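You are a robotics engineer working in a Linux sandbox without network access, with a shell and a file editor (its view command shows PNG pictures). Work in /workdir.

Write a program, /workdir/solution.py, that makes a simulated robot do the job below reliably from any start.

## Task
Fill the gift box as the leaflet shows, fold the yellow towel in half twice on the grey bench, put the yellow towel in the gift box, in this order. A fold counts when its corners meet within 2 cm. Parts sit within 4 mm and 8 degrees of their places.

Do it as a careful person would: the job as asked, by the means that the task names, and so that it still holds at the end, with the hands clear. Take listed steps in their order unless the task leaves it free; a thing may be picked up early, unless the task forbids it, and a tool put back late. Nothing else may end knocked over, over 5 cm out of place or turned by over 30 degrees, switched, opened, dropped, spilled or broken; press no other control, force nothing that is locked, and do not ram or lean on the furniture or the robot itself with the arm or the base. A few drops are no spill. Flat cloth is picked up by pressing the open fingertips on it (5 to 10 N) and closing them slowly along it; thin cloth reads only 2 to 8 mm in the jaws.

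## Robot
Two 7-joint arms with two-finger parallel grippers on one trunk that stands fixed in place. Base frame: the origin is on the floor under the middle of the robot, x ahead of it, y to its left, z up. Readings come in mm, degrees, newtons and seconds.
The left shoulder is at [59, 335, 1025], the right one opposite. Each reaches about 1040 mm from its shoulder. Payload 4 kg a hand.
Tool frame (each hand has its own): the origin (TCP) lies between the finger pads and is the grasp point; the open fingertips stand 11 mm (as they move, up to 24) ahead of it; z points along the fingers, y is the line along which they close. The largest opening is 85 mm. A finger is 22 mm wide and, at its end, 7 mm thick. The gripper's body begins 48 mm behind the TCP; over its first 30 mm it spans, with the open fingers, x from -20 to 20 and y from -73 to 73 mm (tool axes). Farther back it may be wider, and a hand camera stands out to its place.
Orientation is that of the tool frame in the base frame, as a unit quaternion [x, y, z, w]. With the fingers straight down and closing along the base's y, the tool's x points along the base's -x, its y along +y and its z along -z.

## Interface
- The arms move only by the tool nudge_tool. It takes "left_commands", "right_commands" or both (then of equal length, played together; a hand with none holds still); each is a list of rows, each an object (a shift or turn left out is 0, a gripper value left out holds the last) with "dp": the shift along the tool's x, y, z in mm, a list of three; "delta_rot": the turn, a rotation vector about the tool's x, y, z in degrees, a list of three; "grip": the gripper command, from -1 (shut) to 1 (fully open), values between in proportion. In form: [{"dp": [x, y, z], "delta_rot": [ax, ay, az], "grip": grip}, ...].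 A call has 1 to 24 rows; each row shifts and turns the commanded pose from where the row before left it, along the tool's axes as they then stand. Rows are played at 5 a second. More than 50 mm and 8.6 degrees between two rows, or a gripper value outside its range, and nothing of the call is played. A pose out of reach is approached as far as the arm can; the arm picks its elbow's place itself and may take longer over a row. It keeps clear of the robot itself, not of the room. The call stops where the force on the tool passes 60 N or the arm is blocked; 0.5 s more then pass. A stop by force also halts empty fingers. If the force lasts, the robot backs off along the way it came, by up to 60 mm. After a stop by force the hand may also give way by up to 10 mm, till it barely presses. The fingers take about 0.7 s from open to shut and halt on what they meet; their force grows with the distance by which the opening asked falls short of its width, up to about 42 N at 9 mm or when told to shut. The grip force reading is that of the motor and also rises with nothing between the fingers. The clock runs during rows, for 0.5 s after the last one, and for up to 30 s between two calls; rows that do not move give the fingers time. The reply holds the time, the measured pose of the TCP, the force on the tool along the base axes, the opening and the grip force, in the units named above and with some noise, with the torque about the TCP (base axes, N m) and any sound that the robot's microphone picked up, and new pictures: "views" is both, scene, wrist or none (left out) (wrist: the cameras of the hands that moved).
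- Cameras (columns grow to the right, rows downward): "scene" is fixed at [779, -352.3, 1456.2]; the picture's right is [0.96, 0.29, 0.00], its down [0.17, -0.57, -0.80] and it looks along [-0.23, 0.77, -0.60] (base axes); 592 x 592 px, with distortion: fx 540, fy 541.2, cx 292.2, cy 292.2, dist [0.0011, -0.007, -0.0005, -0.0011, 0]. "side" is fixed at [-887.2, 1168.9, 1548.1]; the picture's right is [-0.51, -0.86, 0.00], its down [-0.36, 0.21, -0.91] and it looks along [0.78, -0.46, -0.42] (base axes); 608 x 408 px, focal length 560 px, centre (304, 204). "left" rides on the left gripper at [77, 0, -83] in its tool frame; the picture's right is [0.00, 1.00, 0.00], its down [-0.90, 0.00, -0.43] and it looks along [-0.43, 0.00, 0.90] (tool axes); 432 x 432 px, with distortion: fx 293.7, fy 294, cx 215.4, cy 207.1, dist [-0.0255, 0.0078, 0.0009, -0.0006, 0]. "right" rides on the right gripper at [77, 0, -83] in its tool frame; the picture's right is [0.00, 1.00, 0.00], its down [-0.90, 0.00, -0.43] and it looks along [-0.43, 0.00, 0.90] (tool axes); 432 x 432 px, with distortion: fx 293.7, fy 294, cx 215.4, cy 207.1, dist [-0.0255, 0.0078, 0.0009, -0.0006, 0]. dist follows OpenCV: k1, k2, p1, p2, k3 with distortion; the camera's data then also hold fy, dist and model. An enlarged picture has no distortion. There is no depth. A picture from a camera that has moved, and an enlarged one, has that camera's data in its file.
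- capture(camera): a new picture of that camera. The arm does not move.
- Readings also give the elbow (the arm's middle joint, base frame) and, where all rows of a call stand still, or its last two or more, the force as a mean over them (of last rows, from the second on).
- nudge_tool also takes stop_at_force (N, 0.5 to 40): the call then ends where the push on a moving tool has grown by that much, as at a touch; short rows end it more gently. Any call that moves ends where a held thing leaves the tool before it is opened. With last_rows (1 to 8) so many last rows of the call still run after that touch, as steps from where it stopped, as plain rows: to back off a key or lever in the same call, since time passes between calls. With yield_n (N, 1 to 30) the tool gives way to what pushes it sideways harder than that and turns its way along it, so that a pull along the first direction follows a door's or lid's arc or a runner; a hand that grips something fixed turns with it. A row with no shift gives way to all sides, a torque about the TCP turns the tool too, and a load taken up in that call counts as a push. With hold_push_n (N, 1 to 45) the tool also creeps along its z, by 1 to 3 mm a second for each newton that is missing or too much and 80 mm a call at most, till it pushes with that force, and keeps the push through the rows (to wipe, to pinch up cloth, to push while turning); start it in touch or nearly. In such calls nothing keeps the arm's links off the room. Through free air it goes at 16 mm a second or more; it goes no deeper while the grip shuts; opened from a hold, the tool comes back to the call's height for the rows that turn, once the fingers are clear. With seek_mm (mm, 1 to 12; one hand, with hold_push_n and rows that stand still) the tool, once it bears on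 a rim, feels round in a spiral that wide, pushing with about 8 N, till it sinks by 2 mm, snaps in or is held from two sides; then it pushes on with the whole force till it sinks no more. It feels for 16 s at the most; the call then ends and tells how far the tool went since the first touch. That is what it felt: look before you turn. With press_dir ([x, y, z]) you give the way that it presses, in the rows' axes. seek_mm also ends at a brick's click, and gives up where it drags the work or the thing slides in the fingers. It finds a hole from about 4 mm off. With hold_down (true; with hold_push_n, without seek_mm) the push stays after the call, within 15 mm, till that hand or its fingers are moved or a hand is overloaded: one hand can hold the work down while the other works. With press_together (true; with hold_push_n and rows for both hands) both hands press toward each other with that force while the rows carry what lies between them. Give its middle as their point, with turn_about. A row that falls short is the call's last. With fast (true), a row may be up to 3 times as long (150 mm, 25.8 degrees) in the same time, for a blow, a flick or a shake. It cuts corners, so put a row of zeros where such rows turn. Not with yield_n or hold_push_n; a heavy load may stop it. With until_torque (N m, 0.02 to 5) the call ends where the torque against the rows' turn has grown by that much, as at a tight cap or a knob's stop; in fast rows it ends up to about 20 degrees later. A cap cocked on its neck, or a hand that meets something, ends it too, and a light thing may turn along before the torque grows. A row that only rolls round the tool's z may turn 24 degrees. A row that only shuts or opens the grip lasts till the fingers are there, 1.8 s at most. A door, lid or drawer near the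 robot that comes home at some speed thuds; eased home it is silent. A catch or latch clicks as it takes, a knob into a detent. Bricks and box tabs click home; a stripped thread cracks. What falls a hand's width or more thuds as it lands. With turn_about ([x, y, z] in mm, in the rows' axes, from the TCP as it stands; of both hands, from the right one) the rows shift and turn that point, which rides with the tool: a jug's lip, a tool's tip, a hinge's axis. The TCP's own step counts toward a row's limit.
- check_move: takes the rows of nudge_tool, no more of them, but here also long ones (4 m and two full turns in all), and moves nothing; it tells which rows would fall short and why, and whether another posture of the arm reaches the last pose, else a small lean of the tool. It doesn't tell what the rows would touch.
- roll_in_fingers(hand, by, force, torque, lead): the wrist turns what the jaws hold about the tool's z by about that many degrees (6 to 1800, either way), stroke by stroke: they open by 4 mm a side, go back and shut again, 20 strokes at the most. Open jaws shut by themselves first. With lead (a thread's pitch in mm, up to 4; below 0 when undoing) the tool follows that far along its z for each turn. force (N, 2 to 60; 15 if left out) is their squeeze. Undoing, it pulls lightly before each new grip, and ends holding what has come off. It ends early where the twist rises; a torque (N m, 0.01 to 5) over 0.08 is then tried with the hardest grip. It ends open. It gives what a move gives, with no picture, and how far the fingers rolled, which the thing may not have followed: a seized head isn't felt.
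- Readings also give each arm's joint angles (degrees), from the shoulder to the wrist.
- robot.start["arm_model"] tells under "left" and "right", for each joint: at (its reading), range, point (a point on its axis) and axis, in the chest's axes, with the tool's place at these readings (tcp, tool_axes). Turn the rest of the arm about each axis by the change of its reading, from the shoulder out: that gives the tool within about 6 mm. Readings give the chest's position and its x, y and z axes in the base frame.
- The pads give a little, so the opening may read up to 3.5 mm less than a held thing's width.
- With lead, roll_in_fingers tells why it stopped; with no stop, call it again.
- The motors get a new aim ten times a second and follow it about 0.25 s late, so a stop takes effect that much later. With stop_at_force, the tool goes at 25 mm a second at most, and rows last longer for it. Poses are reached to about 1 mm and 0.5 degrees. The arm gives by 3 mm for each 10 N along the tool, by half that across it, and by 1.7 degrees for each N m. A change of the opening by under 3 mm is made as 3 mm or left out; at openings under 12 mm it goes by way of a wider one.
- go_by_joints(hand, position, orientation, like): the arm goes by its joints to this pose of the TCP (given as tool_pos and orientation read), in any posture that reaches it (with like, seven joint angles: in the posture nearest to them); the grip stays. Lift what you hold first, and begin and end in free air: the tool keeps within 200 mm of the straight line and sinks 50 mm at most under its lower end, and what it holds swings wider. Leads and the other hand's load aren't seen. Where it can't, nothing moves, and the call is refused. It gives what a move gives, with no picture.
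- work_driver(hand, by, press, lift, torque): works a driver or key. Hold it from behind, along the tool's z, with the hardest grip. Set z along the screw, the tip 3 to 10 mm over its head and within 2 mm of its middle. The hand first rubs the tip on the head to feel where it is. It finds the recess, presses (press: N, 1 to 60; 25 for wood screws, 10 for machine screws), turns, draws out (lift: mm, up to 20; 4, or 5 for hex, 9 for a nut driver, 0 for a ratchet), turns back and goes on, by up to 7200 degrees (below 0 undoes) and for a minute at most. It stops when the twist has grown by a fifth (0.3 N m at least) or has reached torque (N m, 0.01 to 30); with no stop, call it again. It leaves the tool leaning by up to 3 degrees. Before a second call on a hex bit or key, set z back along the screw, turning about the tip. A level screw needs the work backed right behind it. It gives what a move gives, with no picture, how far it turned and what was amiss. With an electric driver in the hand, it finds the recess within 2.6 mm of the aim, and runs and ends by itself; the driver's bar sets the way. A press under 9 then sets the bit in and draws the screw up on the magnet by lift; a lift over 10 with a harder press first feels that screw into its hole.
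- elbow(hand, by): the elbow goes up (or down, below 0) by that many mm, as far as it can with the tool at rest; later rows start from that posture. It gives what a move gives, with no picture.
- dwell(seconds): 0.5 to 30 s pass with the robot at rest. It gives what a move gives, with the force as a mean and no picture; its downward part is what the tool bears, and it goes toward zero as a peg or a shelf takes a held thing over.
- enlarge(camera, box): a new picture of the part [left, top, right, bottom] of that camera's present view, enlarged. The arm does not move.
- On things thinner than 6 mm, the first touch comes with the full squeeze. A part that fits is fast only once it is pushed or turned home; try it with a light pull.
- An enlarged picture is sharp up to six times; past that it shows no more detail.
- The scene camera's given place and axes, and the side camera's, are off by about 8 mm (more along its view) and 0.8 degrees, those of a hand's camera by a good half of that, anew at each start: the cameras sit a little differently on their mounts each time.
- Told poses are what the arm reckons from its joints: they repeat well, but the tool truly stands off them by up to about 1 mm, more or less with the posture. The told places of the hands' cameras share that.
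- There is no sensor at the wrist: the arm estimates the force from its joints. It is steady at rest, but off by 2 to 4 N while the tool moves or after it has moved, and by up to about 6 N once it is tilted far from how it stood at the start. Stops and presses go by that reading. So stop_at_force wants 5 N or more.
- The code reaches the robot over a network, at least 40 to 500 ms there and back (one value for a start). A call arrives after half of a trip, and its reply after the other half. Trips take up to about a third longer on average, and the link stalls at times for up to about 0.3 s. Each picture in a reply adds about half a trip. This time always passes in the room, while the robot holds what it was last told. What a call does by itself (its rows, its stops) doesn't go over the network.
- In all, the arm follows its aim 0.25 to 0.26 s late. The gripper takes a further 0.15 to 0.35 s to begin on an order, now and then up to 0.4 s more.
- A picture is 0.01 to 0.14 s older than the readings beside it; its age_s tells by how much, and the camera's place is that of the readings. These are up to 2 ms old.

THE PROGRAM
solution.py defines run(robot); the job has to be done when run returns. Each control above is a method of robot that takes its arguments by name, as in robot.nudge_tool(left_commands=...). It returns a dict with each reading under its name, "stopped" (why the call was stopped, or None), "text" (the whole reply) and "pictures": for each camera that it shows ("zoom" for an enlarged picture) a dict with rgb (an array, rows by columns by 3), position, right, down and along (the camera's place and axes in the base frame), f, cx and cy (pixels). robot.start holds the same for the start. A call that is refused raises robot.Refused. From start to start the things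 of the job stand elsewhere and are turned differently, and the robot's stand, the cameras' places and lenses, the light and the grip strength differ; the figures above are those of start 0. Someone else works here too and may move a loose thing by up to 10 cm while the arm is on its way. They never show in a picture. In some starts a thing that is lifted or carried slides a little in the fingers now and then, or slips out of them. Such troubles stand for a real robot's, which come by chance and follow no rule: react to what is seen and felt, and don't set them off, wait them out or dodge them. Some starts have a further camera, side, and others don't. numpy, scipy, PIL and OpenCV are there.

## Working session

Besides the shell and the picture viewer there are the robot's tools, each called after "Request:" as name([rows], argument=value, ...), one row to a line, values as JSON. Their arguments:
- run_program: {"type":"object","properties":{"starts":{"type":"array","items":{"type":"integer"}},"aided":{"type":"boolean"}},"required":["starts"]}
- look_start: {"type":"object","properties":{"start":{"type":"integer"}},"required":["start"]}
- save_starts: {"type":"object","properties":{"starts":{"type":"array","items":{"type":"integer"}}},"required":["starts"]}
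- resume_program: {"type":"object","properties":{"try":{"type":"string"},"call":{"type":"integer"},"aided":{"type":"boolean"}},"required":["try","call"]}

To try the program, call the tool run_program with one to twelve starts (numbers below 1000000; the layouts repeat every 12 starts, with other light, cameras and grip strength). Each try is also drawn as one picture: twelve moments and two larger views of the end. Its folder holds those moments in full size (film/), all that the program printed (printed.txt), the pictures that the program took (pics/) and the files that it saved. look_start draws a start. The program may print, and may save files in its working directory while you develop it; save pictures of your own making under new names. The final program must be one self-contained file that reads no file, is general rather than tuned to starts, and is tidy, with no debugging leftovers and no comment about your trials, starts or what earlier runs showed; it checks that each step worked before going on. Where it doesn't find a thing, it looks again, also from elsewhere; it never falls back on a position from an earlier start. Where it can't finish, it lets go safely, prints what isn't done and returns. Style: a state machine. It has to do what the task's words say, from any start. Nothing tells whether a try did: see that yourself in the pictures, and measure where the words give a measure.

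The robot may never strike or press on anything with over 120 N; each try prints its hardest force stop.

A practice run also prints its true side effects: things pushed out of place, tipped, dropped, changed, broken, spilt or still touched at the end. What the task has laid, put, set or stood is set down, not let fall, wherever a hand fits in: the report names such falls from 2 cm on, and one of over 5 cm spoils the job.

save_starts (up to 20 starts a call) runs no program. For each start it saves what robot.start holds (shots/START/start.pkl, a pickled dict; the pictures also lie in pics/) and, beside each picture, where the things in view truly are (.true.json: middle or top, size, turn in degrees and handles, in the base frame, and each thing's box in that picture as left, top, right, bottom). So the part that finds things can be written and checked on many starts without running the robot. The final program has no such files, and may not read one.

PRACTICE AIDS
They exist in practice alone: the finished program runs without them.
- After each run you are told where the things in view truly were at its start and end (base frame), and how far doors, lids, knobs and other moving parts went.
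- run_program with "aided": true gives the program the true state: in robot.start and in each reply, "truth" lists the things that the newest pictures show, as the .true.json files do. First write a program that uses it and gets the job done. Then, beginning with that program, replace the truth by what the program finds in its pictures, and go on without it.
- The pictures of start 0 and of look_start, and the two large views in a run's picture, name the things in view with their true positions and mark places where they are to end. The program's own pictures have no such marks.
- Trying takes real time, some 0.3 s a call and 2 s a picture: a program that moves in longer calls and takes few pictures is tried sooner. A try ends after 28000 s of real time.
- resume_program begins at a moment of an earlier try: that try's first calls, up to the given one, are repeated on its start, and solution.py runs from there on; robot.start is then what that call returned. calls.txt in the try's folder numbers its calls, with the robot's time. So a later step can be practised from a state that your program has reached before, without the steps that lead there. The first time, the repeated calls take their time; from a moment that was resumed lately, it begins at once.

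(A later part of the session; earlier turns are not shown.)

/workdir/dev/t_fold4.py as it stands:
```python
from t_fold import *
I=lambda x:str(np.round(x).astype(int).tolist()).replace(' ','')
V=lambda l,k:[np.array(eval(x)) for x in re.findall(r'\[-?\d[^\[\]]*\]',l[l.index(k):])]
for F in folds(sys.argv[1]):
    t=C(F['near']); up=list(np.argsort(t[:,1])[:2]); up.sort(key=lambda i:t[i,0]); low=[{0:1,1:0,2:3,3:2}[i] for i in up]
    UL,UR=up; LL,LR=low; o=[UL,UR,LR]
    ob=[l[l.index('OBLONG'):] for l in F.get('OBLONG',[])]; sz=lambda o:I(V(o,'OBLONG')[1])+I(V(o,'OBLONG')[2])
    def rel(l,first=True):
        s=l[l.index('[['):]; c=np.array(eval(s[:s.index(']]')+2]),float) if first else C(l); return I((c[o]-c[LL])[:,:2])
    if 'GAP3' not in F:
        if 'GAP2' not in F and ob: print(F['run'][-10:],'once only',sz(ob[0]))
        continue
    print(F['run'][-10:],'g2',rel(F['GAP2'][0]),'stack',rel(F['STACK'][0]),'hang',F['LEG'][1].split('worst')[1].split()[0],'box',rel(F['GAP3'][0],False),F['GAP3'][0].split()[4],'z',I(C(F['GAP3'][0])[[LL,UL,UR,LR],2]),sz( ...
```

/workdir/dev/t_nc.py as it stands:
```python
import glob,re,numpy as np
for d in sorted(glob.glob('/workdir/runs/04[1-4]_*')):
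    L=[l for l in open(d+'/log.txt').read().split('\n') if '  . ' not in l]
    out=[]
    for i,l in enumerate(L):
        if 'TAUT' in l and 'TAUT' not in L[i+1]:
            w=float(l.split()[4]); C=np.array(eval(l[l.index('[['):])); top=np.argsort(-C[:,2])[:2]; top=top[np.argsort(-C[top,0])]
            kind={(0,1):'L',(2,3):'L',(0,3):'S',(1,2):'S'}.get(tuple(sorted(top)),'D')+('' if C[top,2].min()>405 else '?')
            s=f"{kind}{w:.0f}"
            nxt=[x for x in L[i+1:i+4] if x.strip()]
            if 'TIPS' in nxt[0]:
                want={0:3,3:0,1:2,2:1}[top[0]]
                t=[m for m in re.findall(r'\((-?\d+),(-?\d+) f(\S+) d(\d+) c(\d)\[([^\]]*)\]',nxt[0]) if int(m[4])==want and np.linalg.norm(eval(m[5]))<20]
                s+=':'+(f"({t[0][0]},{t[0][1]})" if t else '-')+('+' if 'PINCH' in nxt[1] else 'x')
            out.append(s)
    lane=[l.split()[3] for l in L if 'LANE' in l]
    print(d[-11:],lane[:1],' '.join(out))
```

Request:
run_program(starts=[86,87,88,89,91,95], aided=true)

```text
start 86: the program ran to its end; ended at 522 s after 217 calls; force stops 0; side effects: rally towel is still touched; picture: runs/048_start86/film.png
truly, at the start (base frame, mm): gift box middle [726.0, 254.0, 758.0], turned 129.0 degrees; orange souvenir cup middle [340.0, 811.0, 780.0], turned -152.0 degrees; green sticker roll middle [185.0, 694.0, 772.0], turned 125.0 degrees; purple pin box middle [248.0, 555.0, 769.0], turned 113.0 degrees; pink bead box middle [271.0, 752.0, 779.0], turned -45.0 degrees; red face paint stick middle [354.0, 644.0, 749.0], turned 43.0 degrees; blue face paint stick middle [132.0, 625.0, 775.0], turned -73.0 degrees; black face paint stick middle [427.0, 757.0, 775.0], turned -8.0 degrees; teal face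 paint stick middle [285.0, 607.0, 775.0], turned 165.0 degrees; yellow towel middle [484.0, 528.0, 771.0], its own corners [[417.0, 439.0, 744.0], [492.0, 521.0, 742.0], [531.0, 625.0, 753.0], [457.0, 489.0, 812.0]], 17% lying open; grey bench top [877.0, 396.0, 740.0], turned -45.0 degrees; gift box top [695.0, 292.0, 744.0], turned 129.0 degrees; keepsake board middle [272.0, 704.0, 751.0], turned -45.0 degrees
truly, at the end (base frame, mm): gift box middle [726.0, 254.0, 758.0], turned 129.0 degrees; orange souvenir cup middle [340.0, 811.0, 780.0], turned -152.0 degrees; green sticker roll middle [185.0, 694.0, 772.0], turned 125.0 degrees; purple pin box middle [283.0, 577.0, 755.0], turned 115.0 degrees; pink bead box middle [271.0, 752.0, 779.0], turned -45.0 degrees; red face paint stick middle [400.0, 673.0, 750.0], turned 40.0 degrees; blue face paint stick middle [132.0, 625.0, 775.0], turned -73.0 degrees; black face paint stick middle [427.0, 757.0, 775.0], turned -8.0 degrees; teal face paint stick middle [370.0, 634.0, 750.0], turned -175.0 degrees; yellow towel middle [494.0, 506.0, 817.0], its own corners [[630.0, 449.0, 966.0], [486.0, 299.0, 743.0], [287.0, 491.0, 743.0], [444.0, 636.0, 992.0]], 55% lying open; grey bench top [877.0, 396.0, 740.0], turned -45.0 degrees; gift box top [695.0, 292.0, 744.0], turned 129.0 degrees; keepsake board middle [272.0, 704.0, 751.0], turned -45.0 degrees; leaflet middle [726.0, 694.0, 873.0], turned -45.0 degrees
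time up

start 87: the program ran to its end; ended at 529 s after 256 calls; force stops 0; side effects: rally towel is still touched; picture: runs/048_start87/film.png
truly, at the start (base frame, mm): gift box middle [767.0, 231.0, 758.0], turned 21.0 degrees; orange souvenir cup middle [382.0, 762.0, 780.0], turned 92.0 degrees; green sticker roll middle [293.0, 640.0, 772.0], turned 46.0 degrees; purple pin box middle [236.0, 613.0, 774.0], turned -42.0 degrees; pink bead box middle [419.0, 670.0, 779.0], turned -33.0 degrees; red face paint stick middle [259.0, 506.0, 775.0], turned -33.0 degrees; blue face paint stick middle [201.0, 679.0, 775.0], turned 160.0 degrees; black face paint stick middle [353.0, 682.0, 784.0], turned 58.0 degrees; teal face paint stick middle [209.0, 550.0, 775.0], turned -56.0 degrees; yellow towel middle [539.0, 490.0, 762.0], its own corners [[467.0, 407.0, 743.0], [553.0, 472.0, 743.0], [599.0, 587.0, 743.0], [392.0, 437.0, 743.0]], 29% lying open; grey bench top [912.0, 361.0, 740.0], turned -45.0 degrees; gift box top [813.0, 248.0, 744.0], turned 21.0 degrees; keepsake board middle [330.0, 666.0, 751.0], turned -42.0 degrees
truly, at the end (base frame, mm): gift box middle [767.0, 231.0, 758.0], turned 21.0 degrees; orange souvenir cup middle [382.0, 762.0, 780.0], turned 92.0 degrees; green sticker roll middle [293.0, 640.0, 772.0], turned 46.0 degrees; purple pin box middle [236.0, 613.0, 774.0], turned -42.0 degrees; pink bead box middle [485.0, 544.0, 750.0], turned -176.0 degrees; red face paint stick middle [276.0, 522.0, 762.0], turned -40.0 degrees; blue face paint stick middle [201.0, 679.0, 775.0], turned 160.0 degrees; black face paint stick middle [371.0, 689.0, 758.0], turned 125.0 degrees; teal face paint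 stick middle [209.0, 550.0, 775.0], turned -56.0 degrees; yellow towel middle [552.0, 562.0, 814.0], its own corners [[409.0, 604.0, 743.0], [588.0, 618.0, 1023.0], [566.0, 556.0, 781.0], [480.0, 361.0, 766.0]], 33% lying open; grey bench top [912.0, 361.0, 740.0], turned -45.0 degrees; gift box top [813.0, 248.0, 744.0], turned 21.0 degrees; leaflet middle [786.0, 657.0, 873.0], turned -46.0 degrees; keepsake board middle [330.0, 666.0, 751.0], turned -42.0 degrees
Setback in take_ends: no end of the towel lies free.
Setback in take_ends: the towel is not in view.
Setback in take_ends: a move was cut short (stopped in row 9 (left hand): the held thing left the tool; the commanded pose is now the measured one).
time up

start 88: the program ran to its end; ended at 495 s after 243 calls; force stops 0; side effects: rally towel is still touched; picture: runs/048_start88/film.png
truly, at the start (base frame, mm): gift box middle [690.0, 309.0, 758.0], turned 63.0 degrees; orange souvenir cup middle [318.0, 799.0, 780.0], turned -45.0 degrees; green sticker roll middle [223.0, 704.0, 772.0], turned -45.0 degrees; purple pin box middle [136.0, 590.0, 760.0], turned 75.0 degrees; pink bead box middle [247.0, 764.0, 779.0], turned -54.0 degrees; red face paint stick middle [335.0, 738.0, 784.0], turned 172.0 degrees; blue face paint stick middle [193.0, 564.0, 775.0], turned -151.0 degrees; black face paint stick middle [321.0, 867.0, 775.0], turned 73.0 degrees; teal face paint stick middle [276.0, 564.0, 749.0], turned -138.0 degrees; yellow towel middle [493.0, 473.0, 771.0], its own corners [[428.0, 383.0, 743.0], [502.0, 464.0, 743.0], [536.0, 571.0, 750.0], [463.0, 427.0, 811.0]], 17% lying open; grey bench top [877.0, 396.0, 740.0], turned -45.0 degrees; gift box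 top [712.0, 352.0, 744.0], turned 63.0 degrees; keepsake board middle [272.0, 704.0, 751.0], turned -45.0 degrees
truly, at the end (base frame, mm): gift box middle [690.0, 309.0, 758.0], turned 63.0 degrees; orange souvenir cup middle [325.0, 801.0, 780.0], turned -36.0 degrees; green sticker roll middle [223.0, 704.0, 772.0], turned -45.0 degrees; purple pin box middle [136.0, 590.0, 760.0], turned 47.0 degrees; pink bead box middle [247.0, 764.0, 779.0], turned -54.0 degrees; red face paint stick middle [359.0, 771.0, 758.0], turned 141.0 degrees; blue face paint stick middle [212.0, 584.0, 767.0], turned -151.0 degrees; black face paint stick middle [321.0, 867.0, 775.0], turned 73.0 degrees; teal face paint stick middle [306.0, 595.0, 749.0], turned 48.0 degrees; yellow towel middle [471.0, 566.0, 803.0], its own corners [[398.0, 587.0, 772.0], [435.0, 596.0, 801.0], [414.0, 476.0, 742.0], [390.0, 453.0, 742.0]], 18% lying open; grey bench top [877.0, 396.0, 740.0], turned -45.0 degrees; gift box top [712.0, 352.0, 744.0], turned 63.0 degrees; keepsake board middle [272.0, 704.0, 751.0], turned -45.0 degrees; leaflet middle [720.0, 724.0, 873.0], turned -47.0 degrees
Setback in spread: a move was cut short (stopped in row 5 (right hand): the arm was blocked; the commanded pose is now the measured one).
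time up

start 89: the program ran to its end; ended at 343 s after 157 calls; force stops 0; side effects: none; picture: runs/048_start89/film.png
truly, at the start (base frame, mm): gift box middle [774.0, 241.0, 758.0], turned 144.0 degrees; orange souvenir cup middle [335.0, 862.0, 760.0], turned 52.0 degrees; green sticker roll middle [252.0, 726.0, 772.0], turned -12.0 degrees; purple pin box middle [291.0, 532.0, 765.0], turned 38.0 degrees; pink bead box middle [393.0, 779.0, 779.0], turned 42.0 degrees; red face paint stick middle [262.0, 569.0, 784.0], turned 147.0 degrees; blue face paint stick middle [204.0, 655.0, 784.0], turned -140.0 degrees; black face paint stick middle [310.0, 677.0, 784.0], turned -172.0 degrees; teal face paint stick middle [282.0, 649.0, 784.0], turned 12.0 degrees; yellow towel middle [596.0, 437.0, 770.0], its own corners [[531.0, 349.0, 744.0], [603.0, 428.0, 742.0], [640.0, 538.0, 753.0], [564.0, 382.0, 802.0]], 17% lying open; grey bench top [912.0, 361.0, 740.0], turned -45.0 degrees; gift box top [735.0, 270.0, 744.0], turned 144.0 degrees; keepsake board middle [320.0, 703.0, 751.0], turned -49.0 degrees
truly, at the end (base frame, mm): gift box middle [774.0, 241.0, 758.0], turned 144.0 degrees; orange souvenir cup middle [335.0, 862.0, 760.0], turned 52.0 degrees; green sticker roll middle [252.0, 726.0, 772.0], turned -12.0 degrees; purple pin box middle [289.0, 535.0, 765.0], turned 32.0 degrees; pink bead box middle [393.0, 779.0, 779.0], turned 42.0 degrees; red face paint stick middle [233.0, 543.0, 750.0], turned 131.0 degrees; blue face paint stick middle [204.0, 655.0, 784.0], turned -140.0 degrees; black face paint stick middle [310.0, 677.0, 784.0], turned -172.0 degrees; teal face paint stick middle [282.0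, 649.0, 784.0], turned 12.0 degrees; yellow towel middle [733.0, 269.0, 755.0], its own corners [[627.0, 225.0, 767.0], [617.0, 234.0, 760.0], [622.0, 234.0, 752.0], [623.0, 214.0, 748.0]], 27% lying open; grey bench top [912.0, 361.0, 740.0], turned -45.0 degrees; gift box top [735.0, 270.0, 744.0], turned 144.0 degrees
Setback in take_ends: the fingers did not get hold of the towel.
Done: the parts are in their places, and the towel lies folded twice in the box.

start 91: the program ran to its end; ended at 349 s after 159 calls; force stops 0; side effects: none; picture: runs/048_start91/film.png
truly, at the start (base frame, mm): gift box middle [801.0, 200.0, 758.0], turned 21.0 degrees; orange souvenir cup middle [403.0, 741.0, 780.0], turned 19.0 degrees; green sticker roll middle [260.0, 683.0, 772.0], turned 124.0 degrees; purple pin box middle [241.0, 570.0, 774.0], turned 32.0 degrees; pink bead box middle [266.0, 771.0, 762.0], turned -60.0 degrees; red face paint stick middle [342.0, 694.0, 784.0], turned 150.0 degrees; blue face paint stick middle [366.0, 618.0, 784.0], turned 99.0 degrees; black face paint stick middle [458.0, 719.0, 784.0], turned 56.0 degrees; teal face paint stick middle [319.0, 797.0, 775.0], turned 48.0 degrees; yellow towel middle [573.0, 432.0, 770.0], its own corners [[514.0, 338.0, 743.0], [583.0, 424.0, 742.0], [613.0, 537.0, 754.0], [545.0, 387.0, 810.0]], 17% lying open; grey bench top [912.0, 361.0, 740.0], turned -45.0 degrees; gift box top [846.0, 217.0, 744.0], turned 21.0 degrees; keepsake board middle [326.0, 662.0, 751.0], turned -41.0 degrees; leaflet middle [811.0, 645.0, 873.0], turned -44.0 degrees
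truly, at the end (base frame, mm): gift box middle [801.0, 200.0, 758.0], turned 21.0 degrees; orange souvenir cup middle [404.0, 742.0, 780.0], turned 17.0 degrees; green sticker roll middle [260.0, 683.0, 772.0], turned 124.0 degrees; purple pin box middle [241.0, 570.0, 774.0], turned 32.0 degrees; pink bead box middle [266.0, 771.0, 762.0], turned 142.0 degrees; red face paint stick middle [304.0, 754.0, 750.0], turned 144.0 degrees; blue face paint stick middle [422.0, 602.0, 750.0], turned -39.0 degrees; black face paint stick middle [458.0, 719.0, 784.0], turned 56.0 degrees; teal face paint stick middle [319.0, 797.0, 775.0], turned 48.0 degrees; yellow towel middle [854.0, 226.0, 756.0], its own corners [[859.0, 341.0, 768.0], [874.0, 344.0, 762.0], [873.0, 343.0, 752.0], [860.0, 350.0, 747.0]], 27% lying open; grey bench top [912.0, 361.0, 740.0], turned -45.0 degrees; gift box top [846.0, 217.0, 744.0], turned 21.0 degrees
Done: the parts are in their places, and the towel lies folded twice in the box.

start 95: the program ran to its end; ended at 536 s after 251 calls; force stops 0; side effects: rally towel is still touched; picture: runs/048_start95/film.png
truly, at the start (base frame, mm): gift box middle [779.0, 220.0, 758.0], turned -64.0 degrees; orange souvenir cup middle [392.0, 849.0, 760.0], turned -36.0 degrees; green sticker roll middle [289.0, 659.0, 772.0], turned 95.0 degrees; purple pin box middle [184.0, 628.0, 774.0], turned 23.0 degrees; pink bead box middle [306.0, 739.0, 779.0], turned 66.0 degrees; red face paint stick middle [282.0, 524.0, 775.0], turned 168.0 degrees; blue face paint stick middle [227.0, 738.0, 749.0], turned -135.0 degrees; black face paint stick middle [339.0, 587.0, 775.0], turned 5.0 degrees; teal face paint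 stick middle [198.0, 572.0, 775.0], turned -67.0 degrees; yellow towel middle [626.0, 504.0, 764.0], its own corners [[586.0, 402.0, 743.0], [643.0, 500.0, 743.0], [635.0, 616.0, 743.0], [537.0, 401.0, 743.0]], 26% lying open; grey bench top [912.0, 361.0, 740.0], turned -45.0 degrees; gift box top [801.0, 176.0, 744.0], turned -64.0 degrees; keepsake board middle [308.0, 668.0, 751.0], turned -45.0 degrees
truly, at the end (base frame, mm): gift box middle [779.0, 220.0, 758.0], turned -64.0 degrees; orange souvenir cup middle [392.0, 849.0, 760.0], turned -36.0 degrees; green sticker roll middle [289.0, 659.0, 772.0], turned 95.0 degrees; purple pin box middle [184.0, 628.0, 774.0], turned 23.0 degrees; pink bead box middle [306.0, 739.0, 779.0], turned 66.0 degrees; red face paint stick middle [306.0, 549.0, 750.0], turned 140.0 degrees; blue face paint stick middle [227.0, 738.0, 749.0], turned -135.0 degrees; black face paint stick middle [579.0, 293.0, 749.0], turned 123.0 degrees; teal face paint stick middle [198.0, 572.0, 775.0], turned -67.0 degrees; yellow towel middle [609.0, 504.0, 754.0], its own corners [[683.0, 538.0, 755.0], [543.0, 444.0, 743.0], [457.0, 696.0, 751.0], [631.0, 505.0, 768.0]], 31% lying open; grey bench top [912.0, 361.0, 740.0], turned -45.0 degrees; gift box top [801.0, 176.0, 744.0], turned -64.0 degrees; leaflet middle [815.0, 628.0, 873.0], turned -48.0 degrees
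Setback in spread: a move was cut short (stopped in row 2 (right hand): the force on the tool changed by as much as was asked (hand on the other arm); the commanded pose now lies on the row's line, as far along as the tool got).
time up
```

```bash
cd /workdir/dev; python3 t_fold.py '048_*'; python3 t_fold4.py '048_*'; sed -i "s/04\[1-4\]_/04[78]_/" t_nc.py; python3 t_nc.py; ./lg 048 'TROUBLE\|REFUSED\|NEARHANDS\|LANE\|OBLONG' 170
```

```text
048_start88@94 hem0y[78,57] low-grasp L[-12,1] R[5,2] grasp-lowerC L[5,57] R[-25,23] gap1 L[-10,30] R[-17,12]
048_start88@199 hem0y[66,53] low-grasp L[-14,0] R[10,-3] grasp-lowerC L[1,56] R[-28,21] gap1 L[-13,31] R[-21,10]
048_start89@97 hem0y[49,47] low-grasp L[-11,0] R[12,-2] grasp-lowerC L[6,28] R[-23,26] gap1 L[-5,2] R[-11,-2] g2 13 [[-5,2],[-8,-2],[5,-1]] g3 21
048_start91@98 hem0y[45,50] low-grasp L[-13,-1] R[13,-2] grasp-lowerC L[4,27] R[-22,21] gap1 L[-6,0] R[-9,-6] g2 15 [[-7,-1],[-9,-4],[6,0]] g3 15
48_start88 once only [285,217][289,219]
48_start88 once only [288,217][295,220]
48_start89 g2 [[-5,2],[-8,-2],[5,-1]] stack [[-10,2],[-14,-1],[-3,5]] hang 29 box [[-13,16],[-17,13],[-3,12]] 21 z [4,8,16,23] [148,217][150,223]
48_start91 g2 [[-7,-1],[-9,-4],[6,0]] stack [[-10,-2],[-13,-1],[2,6]] hang 33 box [[-10,11],[-11,11],[4,8]] 15 z [4,9,19,25] [149,214][151,220]
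047_start72 ['-10.0'] D455:(12,83)+ S247
047_start73 ['77.5'] D454:(143,75)+ S233
047_start78 ['26.3'] D456:(108,82)+ S234
047_start80 ['-0.2'] D452:(-19,132)+ S212
047_start81 ['3.9'] D455:(60,42)+ S241
047_start82 ['66.9'] D452:(52,94)+ S238
048_start86 ['-10.0'] D452:(17,108)+ S231 D453:-x L416:-x D435:(74,42)+ S253
048_start87 ['-3.5'] D418:-x S452:-x D454:(73,92)x L?351:(195,156)x
048_start88 ['-62.4'] D452:(-33,116)+ S238 L246 D456:(2,41)+ S238
048_start89 ['20.4'] D456:(73,45)+ S243
048_start91 ['42.5'] D?455:(67,107)+ S222
048_start95 ['14.8'] D456:(101,65)x D441:(101,119)+ L308:-x D454:-x D370:(130,129)x D313:-x
== runs/048_start86
[41 79.9] LANE -10 [-238.9,176.8]
[135 314] NEARHANDS [60,60,60,33,11,8,14,24,47,60,60,60,60,60,60]
== runs/048_start87
[42 75.9] LANE -3.5 [-163.7,196.5]
[61 111] TROUBLE take_ends no end of the towel lies free
[180 370.1] TROUBLE take_ends the towel is not in view
[194 399.5] TROUBLE take_ends a move was cut short (stopped in row 9 (left hand): the held thing left the tool; the commanded pose is now the measured one)
[219 450.4] NEARHANDS [29,12,4,1,6,14,16,29,46,45,44,42,41,40]
== runs/048_start88
[41 66.3] LANE -62.4 [-231.1,102.6]
[123 234.9] OBLONG [-217.9,27.6,0] 2.2 [285.1,216.8] [289.2,219] 0.967
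[139 268.6] NEARHANDS [29,15,3,5,3,3,7,5,16,30,46,45,45,44,43,42]
[151 296.8] TROUBLE spread a move was cut short (stopped in row 5 (right hand): the arm was blocked; the commanded pose is now the measured one)
[228 461.2] OBLONG [-212.9,27.1,0] 3.5 [287.7,217.1] [295.4,220] 0.954
== runs/048_start89
[41 76.2] LANE 20.4 [-196.6,220.4]
[50 98.3] TROUBLE take_ends the fingers did not get hold of the towel
[122 262.3] OBLONG [-120.2,42.4,0] 0.4 [283,208.7] [291.6,211.7] 0.962
[134 292] OBLONG [-138,38.4,0] 0.2 [146.5,211.1] [149.1,214.3] 0.959
[142 306.8] OBLONG [51.2,-36.1,0] 0.3 [145.9,216.4] [151.3,219.3] 0.945
[157 342.3] OBLONG [-74.9,-106.6,0] 0.8 [148.4,216.9] [150.4,223.1] 0.942
== runs/048_start91
[41 74.9] LANE 42.5 [-162.2,242.5]
[123 259.7] OBLONG [-93.1,41.1,0] 1.3 [283,208.8] [289.1,213.2] 0.963
[135 289] OBLONG [-112,39.5,0] 1 [146.2,208.8] [149.8,212.3] 0.958
[143 305.4] OBLONG [73.5,-35.8,0] 0.8 [144.6,214.5] [151.5,216.5] 0.943
[159 348.4] OBLONG [-73.8,-115.8,0] 5.9 [148.9,213.7] [151,220.3] 0.946
== runs/048_start95
[42 74.1] LANE 14.8 [-189,214.8]
[205 442.9] NEARHANDS [39,27,17,2,2,3,3,4,23,46,45,43,41,40,38]
[208 450.8] TROUBLE spread a move was cut short (stopped in row 2 (right hand): the force on the tool changed by as much as was asked (hand on the other arm); the command
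[208 450.8] NEARHANDS [3,3,3,11,29,46,60,60,60,60,60,60,60,60,60]
[210 454.1] NEARHANDS [5,2,6,13,20]
```

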